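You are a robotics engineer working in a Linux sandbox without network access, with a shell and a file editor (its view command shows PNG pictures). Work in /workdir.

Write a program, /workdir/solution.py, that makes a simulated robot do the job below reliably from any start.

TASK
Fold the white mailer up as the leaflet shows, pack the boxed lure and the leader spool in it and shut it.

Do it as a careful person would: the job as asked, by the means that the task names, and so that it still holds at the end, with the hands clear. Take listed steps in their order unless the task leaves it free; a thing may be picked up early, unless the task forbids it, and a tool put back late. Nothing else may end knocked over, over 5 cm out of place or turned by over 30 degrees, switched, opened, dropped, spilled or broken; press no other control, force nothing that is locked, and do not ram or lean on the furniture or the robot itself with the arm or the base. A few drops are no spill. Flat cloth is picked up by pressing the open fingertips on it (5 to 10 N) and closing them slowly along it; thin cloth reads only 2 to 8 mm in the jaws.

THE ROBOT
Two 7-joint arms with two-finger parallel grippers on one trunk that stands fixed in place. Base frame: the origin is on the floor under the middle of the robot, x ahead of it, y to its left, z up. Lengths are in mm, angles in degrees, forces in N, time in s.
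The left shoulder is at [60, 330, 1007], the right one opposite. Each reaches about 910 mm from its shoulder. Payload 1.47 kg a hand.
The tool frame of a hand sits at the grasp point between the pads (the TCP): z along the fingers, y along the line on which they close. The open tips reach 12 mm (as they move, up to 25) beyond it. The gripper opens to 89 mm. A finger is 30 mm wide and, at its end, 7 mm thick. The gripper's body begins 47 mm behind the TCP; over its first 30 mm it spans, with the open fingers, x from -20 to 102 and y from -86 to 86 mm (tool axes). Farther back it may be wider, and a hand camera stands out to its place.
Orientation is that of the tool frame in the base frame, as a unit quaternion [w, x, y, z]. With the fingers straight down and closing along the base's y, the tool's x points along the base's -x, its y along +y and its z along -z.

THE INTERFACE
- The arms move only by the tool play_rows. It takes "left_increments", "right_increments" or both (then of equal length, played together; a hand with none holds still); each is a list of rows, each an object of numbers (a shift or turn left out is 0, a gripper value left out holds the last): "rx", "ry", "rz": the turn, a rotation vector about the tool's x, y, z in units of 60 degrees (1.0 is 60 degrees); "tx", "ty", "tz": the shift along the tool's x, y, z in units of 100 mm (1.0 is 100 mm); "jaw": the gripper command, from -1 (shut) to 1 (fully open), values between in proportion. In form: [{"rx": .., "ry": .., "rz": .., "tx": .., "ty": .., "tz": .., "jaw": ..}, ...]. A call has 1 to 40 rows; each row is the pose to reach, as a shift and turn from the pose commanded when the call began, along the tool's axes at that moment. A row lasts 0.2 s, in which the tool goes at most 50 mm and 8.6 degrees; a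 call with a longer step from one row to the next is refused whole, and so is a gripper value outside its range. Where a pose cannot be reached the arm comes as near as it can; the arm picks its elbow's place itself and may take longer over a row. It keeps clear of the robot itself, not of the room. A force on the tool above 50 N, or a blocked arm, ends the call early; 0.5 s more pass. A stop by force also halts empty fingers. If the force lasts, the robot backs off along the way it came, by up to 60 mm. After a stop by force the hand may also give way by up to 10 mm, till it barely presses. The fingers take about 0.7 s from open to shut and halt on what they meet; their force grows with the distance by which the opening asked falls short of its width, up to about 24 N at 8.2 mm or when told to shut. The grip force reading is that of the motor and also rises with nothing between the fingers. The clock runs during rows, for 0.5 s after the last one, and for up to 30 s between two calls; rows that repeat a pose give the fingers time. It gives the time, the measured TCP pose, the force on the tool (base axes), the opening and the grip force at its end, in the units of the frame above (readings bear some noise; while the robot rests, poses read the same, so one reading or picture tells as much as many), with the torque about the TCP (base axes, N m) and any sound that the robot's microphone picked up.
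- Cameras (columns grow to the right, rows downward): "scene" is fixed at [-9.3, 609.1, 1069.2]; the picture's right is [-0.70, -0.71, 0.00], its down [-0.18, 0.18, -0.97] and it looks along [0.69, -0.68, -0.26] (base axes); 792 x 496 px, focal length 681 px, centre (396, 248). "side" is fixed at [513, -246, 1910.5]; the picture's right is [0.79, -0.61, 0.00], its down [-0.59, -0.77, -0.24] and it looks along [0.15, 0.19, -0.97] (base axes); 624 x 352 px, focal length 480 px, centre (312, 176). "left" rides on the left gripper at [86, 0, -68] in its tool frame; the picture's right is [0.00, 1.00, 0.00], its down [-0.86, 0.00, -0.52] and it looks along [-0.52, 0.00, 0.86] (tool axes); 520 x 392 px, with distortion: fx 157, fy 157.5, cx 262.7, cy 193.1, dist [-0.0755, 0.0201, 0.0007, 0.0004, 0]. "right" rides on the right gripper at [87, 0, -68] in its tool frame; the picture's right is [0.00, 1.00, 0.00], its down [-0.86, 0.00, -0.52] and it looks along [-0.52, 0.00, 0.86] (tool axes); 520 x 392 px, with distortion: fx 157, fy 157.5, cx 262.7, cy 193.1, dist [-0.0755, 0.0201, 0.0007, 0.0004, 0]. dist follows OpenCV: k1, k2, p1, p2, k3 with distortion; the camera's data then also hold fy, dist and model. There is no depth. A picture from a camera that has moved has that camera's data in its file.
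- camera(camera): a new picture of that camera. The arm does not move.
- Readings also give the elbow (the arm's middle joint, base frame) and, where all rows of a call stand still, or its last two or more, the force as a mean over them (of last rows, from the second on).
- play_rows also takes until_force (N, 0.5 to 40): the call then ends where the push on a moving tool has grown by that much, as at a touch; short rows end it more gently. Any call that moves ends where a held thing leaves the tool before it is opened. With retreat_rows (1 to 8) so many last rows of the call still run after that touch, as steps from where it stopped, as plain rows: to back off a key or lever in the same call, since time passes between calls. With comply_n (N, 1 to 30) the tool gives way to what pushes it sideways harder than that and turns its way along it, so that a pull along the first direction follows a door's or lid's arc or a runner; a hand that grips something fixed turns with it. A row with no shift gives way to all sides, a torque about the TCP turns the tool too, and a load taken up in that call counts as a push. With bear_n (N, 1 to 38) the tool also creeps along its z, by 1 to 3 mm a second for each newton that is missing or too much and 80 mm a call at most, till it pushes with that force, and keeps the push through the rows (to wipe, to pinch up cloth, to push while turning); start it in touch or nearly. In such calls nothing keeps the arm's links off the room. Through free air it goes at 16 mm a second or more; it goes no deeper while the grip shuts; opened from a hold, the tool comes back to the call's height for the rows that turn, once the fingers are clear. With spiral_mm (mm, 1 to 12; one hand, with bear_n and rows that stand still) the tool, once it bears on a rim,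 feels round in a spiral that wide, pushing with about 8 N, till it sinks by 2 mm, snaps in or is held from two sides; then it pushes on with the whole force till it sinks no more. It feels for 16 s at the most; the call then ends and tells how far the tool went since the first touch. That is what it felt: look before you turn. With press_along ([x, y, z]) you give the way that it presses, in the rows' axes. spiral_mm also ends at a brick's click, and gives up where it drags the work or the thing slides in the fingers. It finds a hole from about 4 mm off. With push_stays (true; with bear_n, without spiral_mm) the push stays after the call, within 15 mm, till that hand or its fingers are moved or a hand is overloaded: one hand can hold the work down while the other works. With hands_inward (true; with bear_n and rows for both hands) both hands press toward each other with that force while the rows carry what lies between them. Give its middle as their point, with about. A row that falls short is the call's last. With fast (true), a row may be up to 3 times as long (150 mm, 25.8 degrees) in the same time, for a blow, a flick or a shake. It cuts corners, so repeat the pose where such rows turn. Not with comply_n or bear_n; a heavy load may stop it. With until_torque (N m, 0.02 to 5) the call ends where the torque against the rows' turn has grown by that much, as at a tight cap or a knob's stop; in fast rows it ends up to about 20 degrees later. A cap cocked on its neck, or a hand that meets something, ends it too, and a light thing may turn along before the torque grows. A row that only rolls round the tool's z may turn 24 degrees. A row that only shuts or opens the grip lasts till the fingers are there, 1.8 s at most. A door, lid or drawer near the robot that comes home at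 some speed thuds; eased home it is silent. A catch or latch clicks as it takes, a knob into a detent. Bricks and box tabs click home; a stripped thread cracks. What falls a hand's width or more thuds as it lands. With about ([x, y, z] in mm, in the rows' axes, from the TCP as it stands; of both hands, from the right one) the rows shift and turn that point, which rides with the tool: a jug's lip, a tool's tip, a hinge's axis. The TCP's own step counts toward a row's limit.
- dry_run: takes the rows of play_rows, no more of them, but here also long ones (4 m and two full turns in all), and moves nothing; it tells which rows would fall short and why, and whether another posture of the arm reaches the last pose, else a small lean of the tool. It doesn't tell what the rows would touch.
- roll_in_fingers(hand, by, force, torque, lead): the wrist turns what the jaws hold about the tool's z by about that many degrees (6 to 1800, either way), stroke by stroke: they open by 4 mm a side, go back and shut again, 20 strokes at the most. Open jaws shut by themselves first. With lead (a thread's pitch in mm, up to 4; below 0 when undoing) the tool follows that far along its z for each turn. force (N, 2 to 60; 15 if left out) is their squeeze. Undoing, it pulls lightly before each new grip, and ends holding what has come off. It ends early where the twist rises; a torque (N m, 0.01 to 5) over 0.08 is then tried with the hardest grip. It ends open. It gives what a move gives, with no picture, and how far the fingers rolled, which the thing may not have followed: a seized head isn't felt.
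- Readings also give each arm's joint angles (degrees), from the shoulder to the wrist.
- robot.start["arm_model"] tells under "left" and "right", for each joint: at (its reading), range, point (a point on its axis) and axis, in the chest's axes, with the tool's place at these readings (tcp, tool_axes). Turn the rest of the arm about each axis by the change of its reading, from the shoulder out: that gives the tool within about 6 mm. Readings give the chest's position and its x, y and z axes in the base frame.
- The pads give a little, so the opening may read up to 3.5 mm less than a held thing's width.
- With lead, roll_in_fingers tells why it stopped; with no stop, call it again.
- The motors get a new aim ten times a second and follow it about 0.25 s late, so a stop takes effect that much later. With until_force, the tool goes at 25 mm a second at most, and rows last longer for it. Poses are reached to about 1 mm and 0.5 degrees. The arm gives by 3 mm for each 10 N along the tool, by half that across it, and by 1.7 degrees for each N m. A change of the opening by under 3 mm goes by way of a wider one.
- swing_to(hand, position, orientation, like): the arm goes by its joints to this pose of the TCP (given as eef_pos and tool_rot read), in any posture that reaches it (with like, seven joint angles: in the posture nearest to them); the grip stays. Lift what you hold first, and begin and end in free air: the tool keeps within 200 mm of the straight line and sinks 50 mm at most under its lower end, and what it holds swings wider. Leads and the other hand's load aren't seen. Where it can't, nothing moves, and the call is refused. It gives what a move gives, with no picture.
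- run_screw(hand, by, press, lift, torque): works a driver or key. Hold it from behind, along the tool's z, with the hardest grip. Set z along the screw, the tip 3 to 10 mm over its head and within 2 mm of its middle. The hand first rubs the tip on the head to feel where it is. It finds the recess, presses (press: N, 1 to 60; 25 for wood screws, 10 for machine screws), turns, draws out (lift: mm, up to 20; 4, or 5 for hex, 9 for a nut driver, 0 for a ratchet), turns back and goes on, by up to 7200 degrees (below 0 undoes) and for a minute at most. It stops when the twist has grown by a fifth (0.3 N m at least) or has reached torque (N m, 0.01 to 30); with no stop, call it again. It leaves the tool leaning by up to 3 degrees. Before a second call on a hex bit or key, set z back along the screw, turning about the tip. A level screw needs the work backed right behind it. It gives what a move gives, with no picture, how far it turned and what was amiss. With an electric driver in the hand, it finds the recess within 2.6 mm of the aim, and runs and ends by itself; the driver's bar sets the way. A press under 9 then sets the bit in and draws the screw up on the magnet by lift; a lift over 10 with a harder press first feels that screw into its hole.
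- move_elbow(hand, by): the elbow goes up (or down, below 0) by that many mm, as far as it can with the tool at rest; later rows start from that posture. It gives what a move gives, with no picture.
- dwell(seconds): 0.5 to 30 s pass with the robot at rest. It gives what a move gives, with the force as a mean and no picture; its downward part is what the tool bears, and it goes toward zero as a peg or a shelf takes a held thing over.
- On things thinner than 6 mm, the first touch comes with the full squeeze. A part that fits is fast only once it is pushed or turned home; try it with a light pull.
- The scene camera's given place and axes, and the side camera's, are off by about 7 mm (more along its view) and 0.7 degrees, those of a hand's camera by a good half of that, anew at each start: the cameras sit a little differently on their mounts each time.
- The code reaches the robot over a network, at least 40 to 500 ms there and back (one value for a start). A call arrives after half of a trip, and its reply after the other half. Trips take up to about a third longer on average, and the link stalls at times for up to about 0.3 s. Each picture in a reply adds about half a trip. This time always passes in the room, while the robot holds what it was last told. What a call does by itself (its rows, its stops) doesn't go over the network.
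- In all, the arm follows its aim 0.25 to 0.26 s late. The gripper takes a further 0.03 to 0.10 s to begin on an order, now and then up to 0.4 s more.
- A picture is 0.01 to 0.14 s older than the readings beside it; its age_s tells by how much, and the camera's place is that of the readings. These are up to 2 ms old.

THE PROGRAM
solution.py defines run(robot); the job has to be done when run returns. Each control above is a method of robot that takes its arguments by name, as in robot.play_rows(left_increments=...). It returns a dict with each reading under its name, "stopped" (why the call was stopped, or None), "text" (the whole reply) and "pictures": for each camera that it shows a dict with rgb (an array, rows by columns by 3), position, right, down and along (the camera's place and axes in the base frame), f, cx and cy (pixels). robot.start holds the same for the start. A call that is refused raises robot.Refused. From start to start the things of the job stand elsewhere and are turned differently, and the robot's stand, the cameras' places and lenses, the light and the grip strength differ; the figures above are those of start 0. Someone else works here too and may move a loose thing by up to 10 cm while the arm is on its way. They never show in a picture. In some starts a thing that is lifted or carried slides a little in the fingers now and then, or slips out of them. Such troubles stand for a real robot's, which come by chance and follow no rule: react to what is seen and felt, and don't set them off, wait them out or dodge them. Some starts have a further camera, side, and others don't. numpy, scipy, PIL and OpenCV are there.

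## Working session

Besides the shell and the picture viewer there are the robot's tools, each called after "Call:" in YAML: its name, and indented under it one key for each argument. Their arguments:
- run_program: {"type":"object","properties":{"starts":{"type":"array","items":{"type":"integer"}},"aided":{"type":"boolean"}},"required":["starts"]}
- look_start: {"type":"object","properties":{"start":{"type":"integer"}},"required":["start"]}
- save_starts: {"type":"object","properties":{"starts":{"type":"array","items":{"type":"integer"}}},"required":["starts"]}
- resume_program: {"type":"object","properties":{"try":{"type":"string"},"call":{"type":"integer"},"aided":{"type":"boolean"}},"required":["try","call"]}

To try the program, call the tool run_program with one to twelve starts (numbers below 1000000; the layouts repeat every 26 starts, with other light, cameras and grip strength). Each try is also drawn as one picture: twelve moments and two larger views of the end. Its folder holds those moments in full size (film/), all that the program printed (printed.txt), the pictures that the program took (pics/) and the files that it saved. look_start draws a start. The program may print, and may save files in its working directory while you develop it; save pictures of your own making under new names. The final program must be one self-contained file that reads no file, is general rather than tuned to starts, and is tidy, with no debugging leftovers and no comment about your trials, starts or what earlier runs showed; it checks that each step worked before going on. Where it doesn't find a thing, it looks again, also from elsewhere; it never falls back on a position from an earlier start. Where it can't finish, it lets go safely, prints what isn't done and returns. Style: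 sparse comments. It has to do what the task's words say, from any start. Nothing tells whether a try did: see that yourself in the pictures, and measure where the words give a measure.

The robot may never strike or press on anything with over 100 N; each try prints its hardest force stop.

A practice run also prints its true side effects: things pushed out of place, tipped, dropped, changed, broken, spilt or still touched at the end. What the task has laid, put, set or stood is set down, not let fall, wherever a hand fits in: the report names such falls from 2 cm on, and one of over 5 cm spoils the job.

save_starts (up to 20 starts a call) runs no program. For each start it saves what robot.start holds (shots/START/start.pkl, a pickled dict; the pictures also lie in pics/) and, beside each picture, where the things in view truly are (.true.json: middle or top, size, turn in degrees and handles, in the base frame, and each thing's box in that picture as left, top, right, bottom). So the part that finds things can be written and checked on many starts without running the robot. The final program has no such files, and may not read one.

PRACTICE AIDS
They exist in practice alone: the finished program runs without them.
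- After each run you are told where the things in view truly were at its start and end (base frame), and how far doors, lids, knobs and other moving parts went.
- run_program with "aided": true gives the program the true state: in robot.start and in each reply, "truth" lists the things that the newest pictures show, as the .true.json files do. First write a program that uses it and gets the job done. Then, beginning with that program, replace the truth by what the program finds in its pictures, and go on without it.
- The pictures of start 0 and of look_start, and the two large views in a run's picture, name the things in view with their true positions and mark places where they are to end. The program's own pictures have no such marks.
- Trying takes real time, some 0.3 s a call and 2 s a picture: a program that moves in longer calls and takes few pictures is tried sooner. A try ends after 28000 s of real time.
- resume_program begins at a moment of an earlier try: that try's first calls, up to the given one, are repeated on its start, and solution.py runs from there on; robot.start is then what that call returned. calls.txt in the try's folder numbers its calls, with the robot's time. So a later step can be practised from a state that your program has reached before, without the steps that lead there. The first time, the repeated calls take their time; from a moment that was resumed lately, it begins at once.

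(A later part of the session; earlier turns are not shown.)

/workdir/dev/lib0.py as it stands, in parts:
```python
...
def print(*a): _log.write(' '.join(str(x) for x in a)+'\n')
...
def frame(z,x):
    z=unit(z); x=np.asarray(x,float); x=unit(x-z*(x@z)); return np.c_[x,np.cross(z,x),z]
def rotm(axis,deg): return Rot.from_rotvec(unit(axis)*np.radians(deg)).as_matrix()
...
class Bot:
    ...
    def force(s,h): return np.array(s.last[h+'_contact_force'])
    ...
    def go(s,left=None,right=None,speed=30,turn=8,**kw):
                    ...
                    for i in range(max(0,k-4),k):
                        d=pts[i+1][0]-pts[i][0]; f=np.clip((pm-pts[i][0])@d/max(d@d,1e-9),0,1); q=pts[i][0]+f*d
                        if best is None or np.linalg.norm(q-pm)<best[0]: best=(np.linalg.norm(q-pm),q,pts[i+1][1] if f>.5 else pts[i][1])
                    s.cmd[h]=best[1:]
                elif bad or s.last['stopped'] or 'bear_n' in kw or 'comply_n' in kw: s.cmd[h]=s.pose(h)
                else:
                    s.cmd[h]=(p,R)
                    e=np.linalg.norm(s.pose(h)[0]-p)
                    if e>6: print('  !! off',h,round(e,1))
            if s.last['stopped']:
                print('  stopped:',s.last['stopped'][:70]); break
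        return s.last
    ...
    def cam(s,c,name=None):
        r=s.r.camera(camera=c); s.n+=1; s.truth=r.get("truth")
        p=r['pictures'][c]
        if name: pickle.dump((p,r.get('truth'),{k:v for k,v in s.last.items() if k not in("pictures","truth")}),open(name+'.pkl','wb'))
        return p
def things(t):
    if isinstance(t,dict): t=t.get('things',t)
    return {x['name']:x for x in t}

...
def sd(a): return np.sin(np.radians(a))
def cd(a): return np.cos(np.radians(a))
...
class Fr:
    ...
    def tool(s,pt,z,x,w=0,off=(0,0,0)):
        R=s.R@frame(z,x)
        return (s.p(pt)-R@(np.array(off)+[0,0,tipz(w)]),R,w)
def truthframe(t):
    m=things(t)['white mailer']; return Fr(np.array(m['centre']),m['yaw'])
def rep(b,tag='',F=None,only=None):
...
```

```bash
/workdir/lg
```

```text
runs/009_start23
[[-1.  -0.  -0. ]
 [-0.   1.   0.2]
 [ 0.   0.2 -1. ]]
[4] hold l[  30.  -105.9   20.3] F[ 0.  -0.  -0.1] r[31.6 26.1  9.7] F[ 6.1 -6.1 21.9] M[572.0, 48.0, 741.0] -94.0 t0
[6] down l[  29.4 -101.5    7. ] F[0.1 0.2 0. ] r[31.6 26.2  9.7] F[ 6.5 -6.4 24.5] M[572.0, 48.0, 741.0] -94.0 t0
[7] v-119.5 l[ 30.2 -95.3   7.1] F[-0.4 -0.5  0.2] r[31.6 26.2  9.7] F[ 6.4 -6.4 24.5] M[572.0, 48.0, 741.0] -94.0 t0
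[8] v-118 l[ 30.8 -94.1   8.5] F[-0.6 -2.1  3.9] r[31.4 26.4  9.7] F[ 6.8 -6.5 25.9] M[572.0, 48.0, 741.0] -94.0 t0
[9] v-116.5 l[ 30.8 -93.1   8.6] F[ 0.3 -2.6  4.4] r[31.4 26.4  9.7] F[ 6.5 -6.9 25.8] M[572.0, 48.0, 741.0] -94.0 t0
[10] th2 l[ 30.  -91.9  10.1] F[-0.  -0.2  1.1] r[31.4 26.5  9.7] F[ 6.8 -6.8 26.2] M[572.0, 48.0, 741.0] -94.0 t0
[11] th4 l[ 29.6 -92.4  12.8] F[ 0.1 -0.2 -0. ] r[31.3 26.5  9.7] F[ 6.6 -6.7 25.8] M[572.0, 48.0, 741.0] -94.0 t0
[12] th6 l[ 29.3 -92.1  15.4] F[-0.1  0.1 -0.3] r[31.3 26.5  9.7] F[ 6.7 -6.7 26. ] M[572.0, 48.0, 741.0] -94.0 t0
[13] th8 l[ 30.  -92.4  18.1] F[-0.   0.  -0.2] r[31.2 26.6  9.7] F[ 6.2 -6.4 25.6] M[572.0, 48.0, 741.0] -94.0 t0
[14] th12 l[ 30.3 -92.2  23.5] F[-0.1 -0.   0.3] r[31.2 26.6  9.7] F[ 6.4 -6.5 25.9] M[572.0, 48.0, 741.0] -94.0 t0
[15] th16 l[ 30.2 -91.9  28.2] F[-0.3 -0.1  0. ] r[31.3 26.5  9.7] F[ 6.2 -6.3 25.6] M[572.0, 48.0, 741.0] -94.0 t0
[16] th20 l[ 30.1 -91.1  33.4] F[-0.1 -0.1  0. ] r[31.2 26.5  9.7] F[ 6.2 -6.  25.7] M[572.0, 48.0, 741.0] -94.0 t0
[17] th30 l[ 30.1 -87.   41. ] F[ 0.1 -0.  -0. ] r[31.1 26.6  9.7] F[ 6.  -6.1 25.6] M[572.0, 48.0, 741.0] -94.0 t0
[18] th45 l[ 29.7 -78.2  50. ] F[-0.1 -0.2  0.1] r[31.1 26.7  9.7] F[ 5.6 -6.  25.1] M[572.0, 48.0, 741.0] -94.0 t0
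[19] th60 l[ 30.2 -66.4  56.5] F[-0.1  0.2 -0.2] r[31.  26.7  9.7] F[ 5.5 -6.  25.7] M[572.0, 48.0, 741.0] -94.0 t0
[20] th75 l[ 30.  -53.2  58.9] F[-0.   0.2  0.2] r[30.9 26.7  9.7] F[ 6.  -5.7 25.3] M[572.0, 48.0, 741.0] -94.0 t0
[21] th90 l[ 30.3 -37.9  58.5] F[-0.  -0.1 -0.1] r[30.8 26.8  9.7] F[ 5.6 -5.7 25.5] M[573.0, 49.0, 741.0] -94.0 t0
[23] rel l[ 30.2 -88.8  48.3] F[ 0.  -0.2  0.7] r[30.8 26.8  9.7] F[ 5.7 -5.7 25.2] M[573.0, 49.0, 741.0] -94.0 t0
[24] wait l[ 30.5 -88.8  48.3] F[-0.1 -0.1  0.1] r[30.7 26.9  9.7] F[ 5.3 -5.3 25.2] M[573.0, 49.0, 741.0] -94.0 t0
[25] th110 l[ 30.2 -24.1  58.3] F[-0.9 -3.3  2.3] r[30.8 27.5  9.6] F[ 4.5 -4.2 24.5] M[573.0, 49.0, 741.0] -94.0 t0
[26] rel l[ 29.8 -88.3  48.8] F[ 0.3 -0.8 -0.5] r[30.8 27.3  9.7] F[ 4.8 -4.9 25.2] M[573.0, 49.0, 741.0] -94.0 t0
[27] wait l[ 29.9 -88.2  48.8] F[-0.1  0.1  0. ] r[30.8 27.4  9.7] F[ 4.7 -5.  24.9] M[573.0, 49.0, 741.0] -94.0 t0
[28] th130 l[ 30.5 -10.1  52.3] F[-0.6 -3.1  3.8] r[30.6 27.7  9.5] F[ 4.  -3.3 24.3] M[573.0, 49.0, 741.0] -94.0 t0
[29] rel l[ 30.  -89.1  48.6] F[ 0.2  0.7 -0.3] r[30.7 27.6  9.7] F[ 3.9 -4.9 24.1] M[573.0, 49.0, 741.0] -94.0 t0
[30] wait l[ 30.  -89.1  48.6] F[ 0.  -0.1  0. ] r[30.5 27.5  9.6] F[ 4.4 -4.4 24.7] M[573.0, 49.0, 741.0] -94.0 t0
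```

```bash
cd /workdir/dev; cat > e3.py <<'E'
def run(robot):
    b=Bot(robot); F=truthframe(robot.start['truth'])
    H=lambda z:F.tool([45,35,z],[-sd(35),0,-cd(35)],[-1,0,0],40,(-15,0,0))
    W=70
    def Lp(v,z,t=5): 
        return F.tool([25,v,z],[0,sd(t),-cd(t)],[-1,0,0],W,(0,-W/2,0))
    b.go(right=[H(120),H(15)]); b.go(left=[Lp(-130,120),Lp(-130,15)])
    b.go(right=[H(0)],speed=4)
    b.go(right=[(None,)]*8,bear_n=25,push_stays=True,press_along=list(b.cmd['right'][1].T@[0,0,-1.])); rep(b,'hold',F)
    b.cam('left')
    b.go(left=[Lp(-126,-.5),(None,),(None,)],speed=5); rep(b,'down',F)
    for v in (-119.5,-118,-116.5,-115):
        b.go(left=[Lp(v,-.5),(None,),(None,)],speed=2); rep(b,f'v{v}',F)
    for th in (2,4,6,8,12,16,20,30,45,60,75,90):
        r=56
        b.go(left=[Lp(-59-r*cd(th),-.5+(r-th*.15)*sd(th),5+min(th*1.5,35)),(None,),(None,),(None,)],speed=2); rep(b,f'th{th}',F)
        if th==20 and things(b.last['truth'])['white mailer front wall']['now']<8: return
    b.cam('scene')
    for th in (90,110,130):
        if th>90:
            b.go(left=[Lp(-59-1.5*sd(t)-45*cd(t),1.4-1.5*cd(t)+45*sd(t),40) for t in range(90,th+1,5)]+[(None,),(None,)],speed=5); rep(b,f'th{th}',F)
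        b.go(left=[Lp(-61,45,40),Lp(-110,35,40)],speed=10); rep(b,'rel',F)
        b.go(left=[(None,)]*20); rep(b,'wait',F)
    b.cam('scene')
E
cat lib0.py e3.py > ../solution.py
```

```text
(no output)
```

Call:
run_program:
  starts: [23]
  aided: true

```text
start 23: the program ran to its end; ended at 33 s after 17 calls; force stops 0; side effects: mailer is still touched; mailer back is still touched; picture: runs/010_start23/film.png
truly, at the start (base frame, mm): white mailer middle [572.0, 48.0, 741.0], turned -94.0 degrees; boxed lure middle [781.0, 262.0, 749.0], turned 99.0 degrees; white mailer inside top [576.0, 47.0, 743.0], turned -94.0 degrees; leader spool middle [652.0, -338.0, 748.0], turned 86.0 degrees; white mailer right inner wall middle [557.0, -143.0, 741.0], turned to 0.0 degrees (shut 90.0, open 0.0); white mailer right wall top middle [559.0, -110.0, 741.0], turned to 0.0 degrees (shut 90.0, open 0.0); white mailer right outer wall middle [562.0, -76.0, 741.0], turned to -0.0 degrees (shut 90.0, open 0.0); white mailer right back ear middle [651.0, -75.0, 741.0], turned to 0.0 degrees (shut 90.0, open 0.0); white mailer right front ear middle [475.0, -61.0, 741.0], turned to -0.0 degrees (shut 90.0, open 0.0); white mailer right lid wing middle [741.0, -70.0, 741.0], turned to 0.0 degrees (shut 90.0, open 0.0); white mailer back wall middle [661.0, 41.0, 741.0], turned to -0.0 degrees (shut 90.0, open 0.0); white mailer front wall middle [483.0, 55.0, 741.0], turned to 0.0 degrees (shut 90.0, open 0.0); white mailer lid middle [749.0, 34.0, 741.0], turned to -0.0 degrees (shut 90.0, open 0.0)
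truly, at the end (base frame, mm): white mailer middle [574.0, 49.0, 741.0], turned -94.0 degrees; boxed lure middle [781.0, 262.0, 749.0], turned 99.0 degrees; white mailer inside top [578.0, 49.0, 743.0], turned -94.0 degrees; leader spool middle [652.0, -338.0, 748.0], turned 86.0 degrees; white mailer front wall middle [485.0, 56.0, 742.0], turned to 0.2 degrees (shut 90.0, open 0.0); white mailer back wall middle [664.0, 42.0, 741.0], turned to 0.0 degrees (shut 90.0, open 0.0); white mailer right outer wall middle [565.0, -74.0, 742.0], turned to 0.0 degrees (shut 90.0, open 0.0); white mailer right back ear middle [653.0, -73.0, 742.0], turned to 0.0 degrees (shut 90.0, open 0.0); white mailer right front ear middle [477.0, -60.0, 742.0], turned to 0.0 degrees (shut 90.0, open 0.0); white mailer right wall top middle [562.0, -108.0, 742.0], turned to -0.0 degrees (shut 90.0, open 0.0); white mailer lid middle [751.0, 35.0, 742.0], turned to 0.0 degrees (shut 90.0, open 0.0); white mailer right inner wall middle [559.0, -141.0, 742.0], turned to -0.0 degrees (shut 90.0, open 0.0); white mailer left front ear middle [495.0, 172.0, 742.0], turned to -0.0 degrees (shut 90.0, open 0.0); white mailer right lid wing middle [744.0, -69.0, 742.0], turned to 0.0 degrees (shut 90.0, open 0.0); white mailer left back ear middle [671.0, 158.0, 742.0], turned to 0.0 degrees (shut 90.0, open 0.0); white mailer left outer wall middle [584.0, 173.0, 741.0], turned to 0.0 degrees (shut 90.0, open 0.0)
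truly, parts that move: white mailer right inner wall turns from 90 (shut) to 0 (open) degrees: 0 at the start, 0 to 0 on the way, -0 at the end; white mailer right wall top turns from 90 (shut) to 0 (open) degrees: 0 at the start, 0 to 0 on the way, -0 at the end; white mailer right outer wall turns from 90 (shut) to 0 (open) degrees: -0 at the start, -0 to -0 on the way, 0 at the end; white mailer right back ear turns from 90 (shut) to 0 (open) degrees: 0 at the start, 0 to 0 on the way, 0 at the end; white mailer right front ear turns from 90 (shut) to 0 (open) degrees: -0 at the start, -0 to -0 on the way, 0 at the end; white mailer right lid wing turns from 90 (shut) to 0 (open) degrees: 0 at the start, 0 to 0 on the way, 0 at the end; white mailer back wall turns from 90 (shut) to 0 (open) degrees: -0 at the start, -0 to -0 on the way, 0 at the end; white mailer front wall turns from 90 (shut) to 0 (open) degrees: 0 at the start, 0 to 4.4 on the way, 0.2 at the end
```

```bash
/workdir/lg
```

```text
runs/010_start23
[4] hold l[ 25.  -95.5  18.1] F[ 0.1 -0.1  0.1] r[32.9 36.7 11. ] F[ 6.1 -6.  21.7] M[572.0, 48.0, 741.0] -94.0 t0
[6] down l[ 25.  -90.8   3.7] F[-0.5 -0.1  1.2] r[32.8 36.8 11. ] F[ 6.4 -6.7 25.1] M[572.0, 48.0, 741.0] -94.0 t0
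[7] v-119.5 l[ 25.7 -85.9   3.2] F[ 0.  -2.1  2.8] r[32.8 36.9 11. ] F[ 6.3 -6.6 25.1] M[572.0, 48.0, 741.0] -94.0 t0
[8] v-118 l[ 25.7 -84.6   3.3] F[-0.1 -2.3  2.7] r[32.7 36.9 11. ] F[ 6.2 -6.4 25.3] M[572.0, 48.0, 741.0] -94.0 t0
[9] v-116.5 l[ 25.8 -84.2   3.3] F[ 0.2 -3.8  3.9] r[32.7 37.  11. ] F[ 5.9 -6.3 24.6] M[572.0, 48.0, 741.0] -94.0 t0
[10] v-115 l[ 25.6 -83.7   3.2] F[-0.6 -5.5  3.1] r[32.6 37.1 11.1] F[ 5.7 -5.2 24.3] M[572.0, 48.0, 741.0] -94.0 t0
[11] th2 l[ 25.6 -83.7   5.4] F[-0.1 -3.2  0.4] r[32.5 37.6 10.8] F[ 5.3 -4.9 23.9] M[573.0, 49.0, 741.0] -94.0 t0
[12] th4 l[ 25.  -83.4   8.5] F[ 0.5 -3.1 -0.7] r[32.3 37.9 10.8] F[ 5.  -4.5 23.8] F=2 M[573.0, 49.0, 741.0] -94.0 t0
[13] th6 l[ 25.  -83.5  13.2] F[ 0.3 -3.3 -0.9] r[32.2 37.9 10.8] F[ 5.1 -4.3 24.2] F=4 M[574.0, 49.0, 741.0] -94.0 t0
[14] th8 l[ 25.  -83.5  15.8] F[-0.5 -3.5 -1.2] r[32.1 38.  10.8] F[ 4.5 -4.5 23.7] F=4 M[574.0, 49.0, 741.0] -94.0 t0
[15] th12 l[ 25.4 -81.7  24.7] F[-0.1 -0.3 -0.1] r[31.8 38.6 10.8] F[ 4.9 -4.9 24.6] M[574.0, 49.0, 741.0] -94.0 t0
[16] th16 l[ 25.1 -82.4  31.7] F[-0.   0.1  0.2] r[31.7 38.6 10.9] F[ 5.5 -5.5 26.2] M[574.0, 49.0, 741.0] -94.0 t0
[17] th20 l[ 25.3 -82.8  37.7] F[ 0.2 -0.2  0. ] r[31.7 38.7 10.9] F[ 5.9 -5.1 25.6] M[574.0, 49.0, 741.0] -94.0 t0
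```

```bash
cd /workdir/dev; cat >> lib0.py <<'E'
def press(b,h,want,n=3,gain=(.22,.22,.33)):
    for i in range(n):
        f=np.array(b.last.get(h+'_mean force',b.force(h)),float)
        p,R=b.cmd[h]
        b.go(**{h:[(p+(f-np.array(want))*gain,R),(None,),(None,)]},speed=4)
E
cat > e3.py <<'E'
def run(robot):
    b=Bot(robot); F=truthframe(robot.start['truth'])
    H=lambda z:F.tool([45,25,z],[-sd(35),0,-cd(35)],[-1,0,0],40,(-15,0,0))
    def Lp(v,z,t=0): return F.tool([35,v,z],[0,sd(t),-cd(t)],[0,-1,0],0,(-15,0,0))
    b.go(right=[H(120),H(15)]); b.go(left=[Lp(-130,120),Lp(-130,15)])
    b.go(right=[H(0),(None,),(None,)],speed=4)
    for i in range(4):
        press(b,'right',[0,0,28],1); rep(b,'hold',F); print(F.R.T@(b.cmd['right'][0]-H(3)[0]))
    b.cam('left')
    b.go(left=[Lp(-126,0),(None,),(None,)],speed=5); rep(b,'down',F)
    for v in (-118,-115,-112):
        b.go(left=[Lp(v,0),(None,),(None,)],speed=2); rep(b,f'v{v}',F)
    for th in (3,6,9,12,16,20,30,45,60,75,90):
        r=53
        b.go(left=[Lp(-59-r*cd(th),(58-th*.15)*sd(th)),(None,),(None,),(None,)],speed=2); rep(b,f'th{th}',F)
        if th==20 and things(b.last['truth'])['white mailer front wall']['now']<8: return
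    b.cam('scene')
    for th in (90,110,125):
        if th>90:
            b.go(left=[Lp(-59-1.5*sd(t)-45*cd(t),1.4-1.5*cd(t)+45*sd(t),0) for t in range(90,th+1,5)]+[(None,),(None,)],speed=5); rep(b,f'th{th}',F)
        b.go(left=[Lp(-61,45,0),Lp(-125,35,0)],speed=10); rep(b,'rel',F)
        b.go(left=[(None,)]*20); rep(b,'wait',F)
    b.cam('scene')
E
cat lib0.py e3.py > ../solution.py
```

```text
(no output)
```

Call:
run_program:
  starts: [23]
  aided: true

```text
start 23: the program ran to its end; ended at 76 s after 33 calls; force stops 0; side effects: mailer is still touched; picture: runs/011_start23/film.png
truly, at the start (base frame, mm): white mailer middle [572.0, 48.0, 741.0], turned -94.0 degrees; boxed lure middle [781.0, 262.0, 749.0], turned 99.0 degrees; white mailer inside top [576.0, 47.0, 743.0], turned -94.0 degrees; leader spool middle [652.0, -338.0, 748.0], turned 86.0 degrees; white mailer right inner wall middle [557.0, -143.0, 741.0], turned to 0.0 degrees (shut 90.0, open 0.0); white mailer right wall top middle [559.0, -110.0, 741.0], turned to 0.0 degrees (shut 90.0, open 0.0); white mailer right outer wall middle [562.0, -76.0, 741.0], turned to -0.0 degrees (shut 90.0, open 0.0); white mailer right back ear middle [651.0, -75.0, 741.0], turned to 0.0 degrees (shut 90.0, open 0.0); white mailer right front ear middle [475.0, -61.0, 741.0], turned to -0.0 degrees (shut 90.0, open 0.0); white mailer right lid wing middle [741.0, -70.0, 741.0], turned to 0.0 degrees (shut 90.0, open 0.0); white mailer back wall middle [661.0, 41.0, 741.0], turned to -0.0 degrees (shut 90.0, open 0.0); white mailer front wall middle [483.0, 55.0, 741.0], turned to 0.0 degrees (shut 90.0, open 0.0); white mailer lid middle [749.0, 34.0, 741.0],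 turned to -0.0 degrees (shut 90.0, open 0.0)
truly, at the end (base frame, mm): white mailer middle [577.0, 48.0, 741.0], turned -94.0 degrees; boxed lure middle [781.0, 262.0, 749.0], turned 99.0 degrees; white mailer inside top [581.0, 47.0, 743.0], turned -94.0 degrees; leader spool middle [652.0, -338.0, 748.0], turned 86.0 degrees; white mailer right outer wall middle [568.0, -76.0, 742.0], turned to 0.5 degrees (shut 90.0, open 0.0); white mailer back wall middle [667.0, 41.0, 742.0], turned to 0.1 degrees (shut 90.0, open 0.0); white mailer front wall middle [488.0, 54.0, 743.0], turned to 3.5 degrees (shut 90.0, open 0.0); white mailer right back ear middle [657.0, -75.0, 742.0], turned to 0.1 degrees (shut 90.0, open 0.0); white mailer right front ear middle [481.0, -62.0, 743.0], turned to 0.0 degrees (shut 90.0, open 0.0); white mailer right wall top middle [566.0, -110.0, 742.0], turned to -0.0 degrees (shut 90.0, open 0.0); white mailer right inner wall middle [563.0, -143.0, 742.0], turned to -0.0 degrees (shut 90.0, open 0.0); white mailer lid middle [754.0, 35.0, 742.0], turned to -0.1 degrees (shut 90.0, open 0.0); white mailer right lid wing middle [747.0, -70.0, 742.0], turned to -0.0 degrees (shut 90.0, open 0.0); white mailer left front ear middle [498.0, 170.0, 743.0], turned to 0.0 degrees (shut 90.0, open 0.0); white mailer left outer wall middle [586.0, 171.0, 742.0], turned to 0.2 degrees (shut 90.0, open 0.0); white mailer left back ear middle [674.0, 157.0, 742.0], turned to 0.0 degrees (shut 90.0, open 0.0)
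truly, parts that move: white mailer right inner wall turns from 90 (shut) to 0 (open) degrees: 0 at the start, 0 to 0 on the way, -0 at the end; white mailer right wall top turns from 90 (shut) to 0 (open) degrees: 0 at the start, 0 to 0 on the way, -0 at the end; white mailer right outer wall turns from 90 (shut) to 0 (open) degrees: -0 at the start, -0 to 0.6 on the way, 0.5 at the end; white mailer right back ear turns from 90 (shut) to 0 (open) degrees: 0 at the start, 0 to 0.1 on the way, 0.1 at the end; white mailer right front ear turns from 90 (shut) to 0 (open) degrees: -0 at the start, -0 to -0 on the way, 0 at the end; white mailer right lid wing turns from 90 (shut) to 0 (open) degrees: 0 at the start, 0 to 0 on the way, -0 at the end; white mailer back wall turns from 90 (shut) to 0 (open) degrees: -0 at the start, -0 to 0.1 on the way, 0.1 at the end; white mailer front wall turns from 90 (shut) to 0 (open) degrees: 0 at the start, 0 to 14 on the way, 3.5 at the end
```

```bash
/workdir/lg
```

```text
runs/011_start23
  !! off right 10.5
[4] hold l[  34.8 -145.3   15.6] F[ 0.2  0.2 -0. ] r[32.8 26.4 10.9] F[ 5.5 -3.4 17. ] M[572.0, 48.0, 741.0] -94.0 t0
[ -0.1   0.1 -11.3]
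  !! off right 14.0
[5] hold l[  34.8 -145.4   15.7] F[0.1 0.2 0.1] r[32.9 26.6 10.8] F[ 5.2 -4.4 22.8] M[572.0, 48.0, 741.0] -94.0 t0
[  1.1  -0.7 -14.9]
  !! off right 15.9
[6] hold l[  34.8 -145.4   15.7] F[-0.1 -0.1 -0.1] r[32.9 26.3 10.8] F[ 3.7 -3.2 24.7] M[572.0, 48.0, 741.0] -94.0 t0
[  2.3  -1.6 -16.6]
  !! off right 17.2
[7] hold l[  34.8 -145.4   15.7] F[-0.2  0.  -0.2] r[32.8 26.1 10.9] F[ 1.4 -2.8 25.6] M[572.0, 48.0, 741.0] -94.0 t0
[  3.1  -2.3 -17.7]
[9] down l[  34.5 -140.7    0.5] F[-0.2  0.3 -0.2] r[32.9 26.  10.8] F[ 1.9 -2.9 26.1] M[572.0, 48.0, 741.0] -94.0 t0
[10] v-118 l[  34.8 -135.3    0.6] F[-0.4 -4.   1.4] r[32.8 26.  10.9] F[ 1.4 -3.  26. ] M[572.0, 48.0, 741.0] -94.0 t0
[11] v-115 l[  35.1 -135.    -0.1] F[ -0.6 -10.1   4.4] r[32.8 26.1 11. ] F[ 1.4 -2.6 25.5] M[572.0, 48.0, 741.0] -94.0 t0
[12] v-112 l[  35.2 -132.5   -0. ] F[ -1.2 -12.    4.9] r[32.9 27.5 10.8] F[ 0.6 -0.8 24.4] row=1 M[574.0, 48.0, 741.0] -94.0 t0
[13] th3 l[  35.4 -132.2    0.4] F[-0.7 -9.9  0.9] r[32.9 27.7 10.7] F[ 0.6 -0.5 24.3] row=1 M[575.0, 48.0, 741.0] -94.0 t0
[14] th6 l[  35.5 -131.8    3.3] F[ -0.8 -10.   -0.8] r[32.9 28.  10.7] F[ 0.4  0.1 23.6] F=3 row=1 M[575.0, 48.0, 741.0] -94.0 t0
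[15] th9 l[  35.6 -131.5    6.1] F[-0.8 -9.8 -1. ] r[32.9 28.1 10.7] F[ 0.3  0.1 23.6] F=6 row=1 M[575.0, 48.0, 741.0] -94.0 t0
[16] th12 l[  35.7 -130.9    8.3] F[-1.  -9.4 -1.2] r[33.  28.4 10.8] F[ 1.2 -0.2 24.2] F=8 row=1 M[575.0, 48.0, 741.0] -94.0 t0
  !! off left 6.2
[17] th16 l[  35.6 -130.2   11.4] F[-0.9 -8.6 -1.8] r[33.  28.4 10.8] F[ 0.8  0.1 24.2] F=11 row=1 M[575.0, 48.0, 741.0] -94.0 t0
[18] th20 l[  35.6 -129.3   16.1] F[ 0.2 -8.  -1.9] r[33.  28.6 10.8] F[ 1.2  0.1 24.3] F=14 row=1 M[576.0, 48.0, 741.0] -94.0 t0
[19] th30 l[  35.  -119.9   27.1] F[-0.1 -0.6  0.2] r[33.2 29.5 11. ] F[ 0.6  1.  24. ] F=3 M[577.0, 48.0, 741.0] -94.0 t0
[20] th45 l[  34.6 -111.2   36.6] F[-0.3  0.1 -0.1] r[33.1 29.5 11. ] F[ 0.4  0.9 24.1] F=3 M[577.0, 48.0, 741.0] -94.0 t0
[21] th60 l[  35.2 -100.9   42.5] F[-0.  -0.2 -0.2] r[33.1 29.5 11. ] F[ 0.4  1.1 23.8] F=3 M[577.0, 48.0, 741.0] -94.0 t0
[22] th75 l[ 35.  -88.   45.7] F[0.2 0.  0.1] r[33.1 29.5 11. ] F[ 0.4  0.9 24. ] F=3 M[577.0, 48.0, 741.0] -94.0 t0
[23] th90 l[ 35.4 -74.1  44. ] F[ 0.2 -0.  -0.1] r[33.1 29.5 10.9] F[ 1.   0.8 23.8] F=3 M[577.0, 48.0, 741.0] -94.0 t0
[25] rel l[  35.2 -139.4   35.3] F[ 0.3 -0.3  0.1] r[33.1 29.5 10.9] F[-1.1  1.1 23.4] F=3 M[577.0, 48.0, 741.0] -94.0 t0
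[26] wait l[  35.2 -139.6   35.2] F[0. 0. 0.] r[33.1 29.5 10.9] F[ 0.8  0.9 23.8] F=4 M[577.0, 48.0, 741.0] -94.0 t0
[27] th110 l[ 34.9 -59.9  44.3] F[-0.2  0.2 -0.1] r[33.1 29.5 10.9] F[ 1.   0.9 24.3] F=4 M[577.0, 48.0, 741.0] -94.0 t0
[28] rel l[  34.9 -139.8   35.7] F[ 0.6  0.4 -0.2] r[33.1 29.5 10.9] F[ 0.8  1.1 23.7] F=4 M[577.0, 48.0, 741.0] -94.0 t0
[29] wait l[  35.1 -139.7   35.5] F[ 0.  -0.1 -0. ] r[33.  29.4 10.9] F[ 0.7  0.7 23.9] F=4 M[577.0, 48.0, 741.0] -94.0 t0
[30] th125 l[ 35.3 -49.8  39.4] F[-0.   0.2 -0.4] r[33.  29.4 10.9] F[ 0.7  0.4 24.1] F=4 M[577.0, 48.0, 741.0] -94.0 t0
[31] rel l[  35.6 -140.    35.1] F[0.3 0.  0.4] r[33.  29.4 10.9] F[ 0.6  0.4 24.5] F=4 M[577.0, 48.0, 741.0] -94.0 t0
[32] wait l[  35.6 -139.9   34.9] F[ 0.1 -0.1  0.1] r[33.  29.4 10.9] F[ 0.8  0.8 23.8] F=4 M[577.0, 48.0, 741.0] -94.0 t0
```

```bash
cd /workdir/dev; cat > e3.py <<'E'
def run(robot):
    b=Bot(robot); F=truthframe(robot.start['truth'])
    H=lambda z:F.tool([45,25,z],[-sd(35),0,-cd(35)],[-1,0,0],40,(-15,0,0))
    def Lp(v,z,t=0): return F.tool([35,v,z],[0,sd(t),-cd(t)],[0,-1,0],0,(-15,0,0))
    b.go(right=[H(120),H(15)]); b.go(left=[Lp(-130,120),Lp(-130,15)])
    b.go(right=[H(0),(None,),(None,)],speed=4)
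    press(b,'right',[0,0,30],3); rep(b,'hold',F)
    b.cam('left')
    b.go(left=[Lp(-126,0),(None,),Lp(-113,0),Lp(-112,14),Lp(-128,14)],speed=2); rep(b,'stage1',F)
    F=truthframe(b.last['truth'])
    b.go(left=[Lp(-126,0),Lp(-114,0),(None,),(None,)],speed=3); rep(b,'down',F)
    for th in (9,16,22,30,40,50,60,75,90):
        r=54
        b.go(left=[Lp(-59-r*cd(th),(54-th*.12)*sd(th)-2),(None,),(None,),(None,)],speed=2); rep(b,f'th{th}',F)
        if th==22 and things(b.last['truth'])['white mailer front wall']['now']<8: return
    b.cam('scene')
    for th in (90,110,125):
        if th>90:
            b.go(left=[Lp(-59-1.5*sd(t)-45*cd(t),1.4-1.5*cd(t)+45*sd(t),0) for t in range(90,th+1,5)]+[(None,),(None,)],speed=5); rep(b,f'th{th}',F)
        b.go(left=[Lp(-61,45,0),Lp(-125,25,0)],speed=10); rep(b,'rel',F)
        b.go(left=[(None,)]*20); rep(b,'wait',F)
    b.cam('scene')
E
sed -i "s/if e>6: print/if e>25: print/" lib0.py; cat lib0.py e3.py > ../solution.py
```

```text
(no output)
```

Call:
run_program:
  starts: [23]
  aided: true

```text
start 23: the program ran to its end; ended at 76 s after 28 calls; force stops 0; side effects: mailer is still touched; picture: runs/012_start23/film.png
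truly, at the start (base frame, mm): white mailer middle [572.0, 48.0, 741.0], turned -94.0 degrees; boxed lure middle [781.0, 262.0, 749.0], turned 99.0 degrees; white mailer inside top [576.0, 47.0, 743.0], turned -94.0 degrees; leader spool middle [652.0, -338.0, 748.0], turned 86.0 degrees; white mailer right inner wall middle [557.0, -143.0, 741.0], turned to 0.0 degrees (shut 90.0, open 0.0); white mailer right wall top middle [559.0, -110.0, 741.0], turned to 0.0 degrees (shut 90.0, open 0.0); white mailer right outer wall middle [562.0, -76.0, 741.0], turned to -0.0 degrees (shut 90.0, open 0.0); white mailer right back ear middle [651.0, -75.0, 741.0], turned to 0.0 degrees (shut 90.0, open 0.0); white mailer right front ear middle [475.0, -61.0, 741.0], turned to -0.0 degrees (shut 90.0, open 0.0); white mailer right lid wing middle [741.0, -70.0, 741.0], turned to 0.0 degrees (shut 90.0, open 0.0); white mailer back wall middle [661.0, 41.0, 741.0], turned to -0.0 degrees (shut 90.0, open 0.0); white mailer front wall middle [483.0, 55.0, 741.0], turned to 0.0 degrees (shut 90.0, open 0.0); white mailer lid middle [749.0, 34.0, 741.0], turned to -0.0 degrees (shut 90.0, open 0.0)
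truly, at the end (base frame, mm): white mailer middle [579.0, 48.0, 741.0], turned -94.0 degrees; boxed lure middle [781.0, 262.0, 749.0], turned 99.0 degrees; white mailer inside top [583.0, 48.0, 743.0], turned -94.0 degrees; leader spool middle [652.0, -338.0, 748.0], turned 86.0 degrees; white mailer front wall middle [490.0, 54.0, 742.0], turned to 0.0 degrees (shut 90.0, open 0.0); white mailer right outer wall middle [571.0, -76.0, 742.0], turned to 0.5 degrees (shut 90.0, open 0.0); white mailer back wall middle [669.0, 42.0, 742.0], turned to 0.1 degrees (shut 90.0, open 0.0); white mailer right back ear middle [659.0, -74.0, 742.0], turned to 0.0 degrees (shut 90.0, open 0.0); white mailer right front ear middle [483.0, -62.0, 742.0], turned to 0.0 degrees (shut 90.0, open 0.0); white mailer right wall top middle [568.0, -109.0, 742.0], turned to -0.0 degrees (shut 90.0, open 0.0); white mailer right inner wall middle [566.0, -143.0, 742.0], turned to -0.0 degrees (shut 90.0, open 0.0); white mailer lid middle [756.0, 36.0, 742.0], turned to -0.1 degrees (shut 90.0, open 0.0); white mailer left front ear middle [499.0, 170.0, 742.0], turned to 0.0 degrees (shut 90.0, open 0.0); white mailer right lid wing middle [750.0, -68.0, 742.0], turned to 0.1 degrees (shut 90.0, open 0.0); white mailer left outer wall middle [588.0, 172.0, 742.0], turned to 0.2 degrees (shut 90.0, open 0.0); white mailer left back ear middle [675.0, 158.0, 742.0], turned to 0.0 degrees (shut 90.0, open 0.0)
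truly, parts that move: white mailer right inner wall turns from 90 (shut) to 0 (open) degrees: 0 at the start, 0 to 0 on the way, -0 at the end; white mailer right wall top turns from 90 (shut) to 0 (open) degrees: 0 at the start, 0 to 0 on the way, -0 at the end; white mailer right outer wall turns from 90 (shut) to 0 (open) degrees: -0 at the start, -0 to 0.6 on the way, 0.5 at the end; white mailer right back ear turns from 90 (shut) to 0 (open) degrees: 0 at the start, 0 to 0 on the way, 0 at the end; white mailer right front ear turns from 90 (shut) to 0 (open) degrees: -0 at the start, -0 to -0 on the way, 0 at the end; white mailer right lid wing turns from 90 (shut) to 0 (open) degrees: 0 at the start, 0 to 0.1 on the way, 0.1 at the end; white mailer back wall turns from 90 (shut) to 0 (open) degrees: -0 at the start, -0 to 0.1 on the way, 0.1 at the end; white mailer front wall turns from 90 (shut) to 0 (open) degrees: 0 at the start, 0 to 12.7 on the way, 0 at the end
```

```bash
/workdir/lg
```

```text
runs/012_start23
[6] hold l[  34.8 -145.4   15.4] F[ 0.4 -0.1 -0.2] r[32.5 26.6 10.8] F[ 4.  -3.9 26.4] M[572.0, 48.0, 741.0] -94.0 t0
[8] stage1 l[  35.2 -142.8   13.9] F[ 0.  -0.2 -0.7] r[32.2 28.1 11.1] F[ 1.8 -2.3 24.2] M[575.0, 48.0, 741.0] -94.0 t0
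[9] down l[  35.5 -133.1   -0.2] F[ -1.3 -10.6   4.3] r[32.3 26.  10.6] F[ 1.9 -0.6 23.9] M[577.0, 48.0, 741.0] -94.0 t0
[10] th9 l[  35.5 -132.7    3.1] F[-0.7 -9.6 -0.8] r[32.2 26.4 10.7] F[ 1.6  0.2 23.9] F=3 M[577.0, 48.0, 741.0] -94.0 t0
[11] th16 l[  35.3 -131.4    9.2] F[-1.  -9.  -1.6] r[32.1 26.7 10.7] F[ 1.3  0.5 23.2] F=9 M[578.0, 48.0, 741.0] -94.0 t0
[12] th22 l[  35.3 -130.5   13.4] F[-0.2 -9.8 -1.7] r[32.1 26.9 10.7] F[ 1.3  0.9 23.3] F=13 M[578.0, 48.0, 741.0] -94.0 t0
[13] th30 l[  34.7 -120.5   23.3] F[ 0.   0.4 -0.1] r[32.  27.5 10.7] F[ 0.6  1.4 22.8] row=1 M[579.0, 48.0, 741.0] -94.0 t0
[14] th40 l[  34.9 -114.9   30.1] F[ 0.1 -0.   0.2] r[32.  27.5 10.7] F[ 0.8  1.4 22.8] row=1 M[579.0, 48.0, 741.0] -94.0 t0
[15] th50 l[  34.7 -109.1   34.4] F[-0.2 -0.2 -0.1] r[32.1 27.5 10.7] F[ 1.1  1.5 22.8] row=1 M[579.0, 48.0, 741.0] -94.0 t0
[16] th60 l[  34.6 -100.5   38.3] F[ 0.2  0.1 -0. ] r[32.1 27.4 10.7] F[ 0.7  1.4 23.1] row=1 M[579.0, 48.0, 741.0] -94.0 t0
[17] th75 l[ 35.  -88.5  41. ] F[-0.1  0.3  0.1] r[32.  27.4 10.7] F[ 0.6  1.6 22.8] M[579.0, 48.0, 741.0] -94.0 t0
[18] th90 l[ 35.5 -73.7  41.5] F[ 0.1 -0.1  0.3] r[32.  27.4 10.7] F[ 1.   1.3 22.8] M[579.0, 48.0, 741.0] -94.0 t0
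[20] rel l[  35.1 -139.7   25.9] F[ 0.4 -0.6 -0.7] r[32.  27.4 10.7] F[ 0.   1.1 21.9] M[579.0, 48.0, 741.0] -94.0 t0
[21] wait l[  35.2 -139.7   25.8] F[ 0.  -0.2 -0. ] r[32.  27.4 10.7] F[ 0.8  1.3 22.7] M[579.0, 48.0, 741.0] -94.0 t0
[22] th110 l[ 35.4 -60.1  44.7] F[ 0.2 -0.1  0.2] r[32.  27.3 10.7] F[ 0.9  1.2 23. ] M[579.0, 48.0, 741.0] -94.0 t0
[23] rel l[  34.4 -139.8   25.3] F[ 0.5 -0.5  0.2] r[31.9 27.3 10.7] F[ 1.2  1.  22.5] M[579.0, 48.0, 741.0] -94.0 t0
[24] wait l[  34.4 -139.6   25.3] F[ 0.   0.1 -0.1] r[32.  27.3 10.7] F[ 0.8  1.2 22.9] M[579.0, 48.0, 741.0] -94.0 t0
[25] th125 l[ 35.2 -49.9  39.2] F[ 0.1  0.2 -0.2] r[32.  27.3 10.7] F[ 0.4  1.3 22.9] M[579.0, 48.0, 741.0] -94.0 t0
[26] rel l[  35.2 -140.1   25.6] F[-0.3 -0.6  0. ] r[32.  27.3 10.7] F[ 0.4  1.4 22.8] M[579.0, 48.0, 741.0] -94.0 t0
[27] wait l[  35.3 -140.    25.5] F[ 0.1 -0.1  0.1] r[32.  27.3 10.7] F[ 0.8  1.  22.7] M[579.0, 48.0, 741.0] -94.0 t0
```

```bash
cd /workdir/dev; cat > e3.py <<'E'
def run(robot):
    b=Bot(robot); F=truthframe(robot.start['truth'])
    H=lambda z:F.tool([45,35,z],[-sd(35),0,-cd(35)],[-1,0,0],40,(-15,0,0))
    def Lp(v,z,t=0,ph=0,ps=0):
        R=rotm([0,0,1],ps)@rotm([1,0,0],t)@rotm([0,1,0],-ph)@frame([0,0,-1],[-1,0,0])
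        return F.tool([45,v,z],R[:,2],R[:,0],0,(-15,6.5,0))
    b.go(right=[H(120),H(15)]); b.go(left=[Lp(-130,120),Lp(-130,15)])
    b.go(right=[H(0),(None,),(None,)],speed=4)
    press(b,'right',[0,0,30],3); rep(b,'hold',F)
    b.cam('left')
    S=[(None,),(None,)]
    b.go(left=[Lp(-126,0,0,0,6),(None,),Lp(-114,0,0,0,6)]+S,speed=2); rep(b,'push',F)
    b.go(left=[Lp(-113,11,0,0,6)]+S,speed=2); rep(b,'lift',F)
    b.go(left=[Lp(-113,11,0,14,6)]+S,speed=2,turn=4); rep(b,'roll',F)
    b.go(left=[Lp(-113,12,20,12,0)]+S,speed=2,turn=4); rep(b,'tilt',F)
    for th in (16,22,30,40,50,60,75,90):
        r=54-th*.08
        b.go(left=[Lp(-59-r*cd(th),r*sd(th)-2,min(40,8+th),max(0,16-th*.3)),(None,),(None,),(None,)],speed=2); rep(b,f'th{th}',F)
        if th==30 and things(b.last['truth'])['white mailer front wall']['now']<8: return
    b.cam('scene')
    for th in (90,110,125):
        if th>90:
            b.go(left=[Lp(-59-1.5*sd(t)-45*cd(t),1.4-1.5*cd(t)+45*sd(t),40) for t in range(90,th+1,5)]+[(None,),(None,)],speed=5); rep(b,f'th{th}',F)
        for t in (90,75,60,45,30):
            b.go(left=[Lp(-59-1.5*sd(t)-45*cd(t),1.4-1.5*cd(t)+45*sd(t),40)]+S+[(None,)],speed=5); rep(b,f' back{t}',F)
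        b.go(left=[(None,)]*20); rep(b,'wait',F)
        b.go(left=[Lp(-59-1.5*sd(t)-45*cd(t),1.4-1.5*cd(t)+45*sd(t),40) for t in range(30,91,10)],speed=5)
    b.cam('scene')
E
cat lib0.py e3.py > ../solution.py
```

```text
(no output)
```

Call:
run_program:
  starts: [23]
  aided: true

```text
start 23: the program ran to its end; ended at 31 s after 14 calls; force stops 0; side effects: mailer is still touched; mailer back is still touched; picture: runs/013_start23/film.png
truly, at the start (base frame, mm): white mailer middle [572.0, 48.0, 741.0], turned -94.0 degrees; boxed lure middle [781.0, 262.0, 749.0], turned 99.0 degrees; white mailer inside top [576.0, 47.0, 743.0], turned -94.0 degrees; leader spool middle [652.0, -338.0, 748.0], turned 86.0 degrees; white mailer right inner wall middle [557.0, -143.0, 741.0], turned to 0.0 degrees (shut 90.0, open 0.0); white mailer right wall top middle [559.0, -110.0, 741.0], turned to 0.0 degrees (shut 90.0, open 0.0); white mailer right outer wall middle [562.0, -76.0, 741.0], turned to -0.0 degrees (shut 90.0, open 0.0); white mailer right back ear middle [651.0, -75.0, 741.0], turned to 0.0 degrees (shut 90.0, open 0.0); white mailer right front ear middle [475.0, -61.0, 741.0], turned to -0.0 degrees (shut 90.0, open 0.0); white mailer right lid wing middle [741.0, -70.0, 741.0], turned to 0.0 degrees (shut 90.0, open 0.0); white mailer back wall middle [661.0, 41.0, 741.0], turned to -0.0 degrees (shut 90.0, open 0.0); white mailer front wall middle [483.0, 55.0, 741.0], turned to 0.0 degrees (shut 90.0, open 0.0); white mailer lid middle [749.0, 34.0, 741.0], turned to -0.0 degrees (shut 90.0, open 0.0)
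truly, at the end (base frame, mm): white mailer middle [572.0, 48.0, 741.0], turned -94.0 degrees; boxed lure middle [781.0, 262.0, 749.0], turned 99.0 degrees; white mailer inside top [576.0, 48.0, 743.0], turned -94.0 degrees; leader spool middle [652.0, -338.0, 748.0], turned 86.0 degrees; white mailer front wall middle [483.0, 55.0, 742.0], turned to 0.0 degrees (shut 90.0, open 0.0); white mailer back wall middle [662.0, 41.0, 741.0], turned to 0.0 degrees (shut 90.0, open 0.0); white mailer right outer wall middle [563.0, -75.0, 741.0], turned to 0.0 degrees (shut 90.0, open 0.0); white mailer right back ear middle [651.0, -74.0, 741.0], turned to 0.0 degrees (shut 90.0, open 0.0); white mailer right front ear middle [475.0, -61.0, 742.0], turned to 0.0 degrees (shut 90.0, open 0.0); white mailer right wall top middle [560.0, -109.0, 742.0], turned to -0.0 degrees (shut 90.0, open 0.0); white mailer lid middle [749.0, 34.0, 742.0], turned to -0.0 degrees (shut 90.0, open 0.0); white mailer right inner wall middle [557.0, -142.0, 742.0], turned to -0.0 degrees (shut 90.0, open 0.0); white mailer left front ear middle [493.0, 171.0, 742.0], turned to -0.0 degrees (shut 90.0, open 0.0); white mailer right lid wing middle [742.0, -70.0, 742.0], turned to 0.0 degrees (shut 90.0, open 0.0); white mailer left back ear middle [669.0, 157.0, 742.0], turned to 0.0 degrees (shut 90.0, open 0.0); white mailer left outer wall middle [582.0, 172.0, 742.0], turned to 0.0 degrees (shut 90.0, open 0.0)
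truly, parts that move: white mailer right inner wall turns from 90 (shut) to 0 (open) degrees: 0 at the start, 0 to 0 on the way, -0 at the end; white mailer right wall top turns from 90 (shut) to 0 (open) degrees: 0 at the start, 0 to 0 on the way, -0 at the end; white mailer right outer wall turns from 90 (shut) to 0 (open) degrees: -0 at the start, -0 to -0 on the way, 0 at the end; white mailer right back ear turns from 90 (shut) to 0 (open) degrees: 0 at the start, 0 to 0 on the way, 0 at the end; white mailer right front ear turns from 90 (shut) to 0 (open) degrees: -0 at the start, -0 to -0 on the way, 0 at the end; white mailer right lid wing turns from 90 (shut) to 0 (open) degrees: 0 at the start, 0 to 0 on the way, 0 at the end; white mailer back wall turns from 90 (shut) to 0 (open) degrees: -0 at the start, -0 to -0 on the way, 0 at the end; white mailer front wall turns from 90 (shut) to 0 (open) degrees: 0 at the start, 0 to 0.3 on the way, 0 at the end
```

```bash
/workdir/lg
```

```text
runs/013_start23
[6] hold l[  30.3 -137.    16. ] F[0.4 0.  0.2] r[32.3 35.7 10.8] F[ 3.3 -4.5 25.6] M[572.0, 48.0, 741.0] -94.0 t0
[8] push l[  31.7 -121.6    2.4] F[ 0.9 -1.7  3.4] r[32.2 35.7 10.8] F[ 3.3 -4.  24.9] M[572.0, 48.0, 741.0] -94.0 t0
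[9] lift l[  30.7 -121.7   11.3] F[0.  0.2 0. ] r[32.2 35.6 10.8] F[ 3.  -4.  25.1] M[572.0, 48.0, 741.0] -94.0 t0
[10] roll l[  31.1 -121.4    7.2] F[ 0.2 -0.   0.4] r[32.2 35.6 10.7] F[ 3.4 -4.2 25.3] M[572.0, 48.0, 741.0] -94.0 t0
[11] tilt l[  30.4 -117.7    6.6] F[-0.1 -0.1 -0. ] r[32.2 35.6 10.7] F[ 3.  -4.  24.9] M[572.0, 48.0, 741.0] -94.0 t0
[12] th16 l[  29.9 -114.6    7.8] F[ 0.3 -1.3 -0.1] r[32.  35.7 10.7] F[ 2.6 -3.9 25.2] M[572.0, 48.0, 741.0] -94.0 t0
[13] th22 l[  30.2 -111.8   11.9] F[0.2 0.5 0.2] r[32.  35.7 10.7] F[ 3.  -3.8 25.2] M[572.0, 48.0, 741.0] -94.0 t0
[14] th30 l[  30.2 -107.7   18.4] F[-0.   0.1  0.1] r[31.9 35.7 10.7] F[ 2.5 -4.  24.9] M[572.0, 48.0, 741.0] -94.0 t0
```

```bash
cd /workdir/dev; cat > e3.py <<'E'
def run(robot):
    b=Bot(robot); F=truthframe(robot.start['truth'])
    H=lambda z:F.tool([45,35,z],[-sd(35),0,-cd(35)],[-1,0,0],40,(-15,0,0))
    def Lp(v,z,t=0,ph=0,ps=0,s=1):
        R=rotm([0,0,1],ps)@rotm([1,0,0],t)@rotm([0,1,0],-ph)@frame([0,0,-1],[0,-1,0])
        return F.tool([30+s*18,v,z],R[:,2],R[:,0],30,(-15,-18*s,0))
    print(F.R.T@Lp(0,0)[1])
    b.go(right=[H(120),H(15)]); b.go(left=[Lp(-130,120),Lp(-130,15)])
    b.go(right=[H(0),(None,),(None,)],speed=4)
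    press(b,'right',[0,0,30],3); rep(b,'hold',F)
    b.cam('left')
    S=[(None,),(None,)]
    b.go(left=[Lp(-126,0,0,0,8),(None,),Lp(-114,0,0,0,8)]+S,speed=2); rep(b,'push',F)
    b.go(left=[Lp(-113,12,0,0,8)]+S,speed=2); rep(b,'lift',F)
    b.go(left=[Lp(-113,12,0,14,8)]+S,speed=2,turn=4); rep(b,'roll',F)
    b.go(left=[Lp(-113,3.5,0,14,-8,-1)]+S,speed=2,turn=4); rep(b,'swap',F)
    for th in (16,22,30,40,50,60,75,90):
        r=54-th*.08
        b.go(left=[Lp(-59-r*cd(th),r*sd(th)-6,min(30,th-14),max(0,20-th*.4),-max(0,12-th*.3),-1),(None,),(None,),(None,)],speed=2); rep(b,f'th{th}',F)
        if th==30 and things(b.last['truth'])['white mailer front wall']['now']<8: return
    b.cam('scene')
    A=lambda t:Lp(-59-1.5*sd(t)-45*cd(t),1.4-1.5*cd(t)+45*sd(t),30,0,0,-1)
    for th in (90,110,125):
        b.go(left=[A(t) for t in range(90,th+1,5)]+[(None,),(None,)],speed=5); rep(b,f'th{th}',F)
        for t in (90,75,60,45,30):
            b.go(left=[A(t)]+S+[(None,)],speed=5); rep(b,f' back{t}',F)
        b.go(left=[(None,)]*20); rep(b,'wait',F)
        b.go(left=[A(t) for t in range(30,91,10)],speed=5)
    b.cam('scene')
E
cat lib0.py e3.py > ../solution.py
```

```text
(no output)
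```

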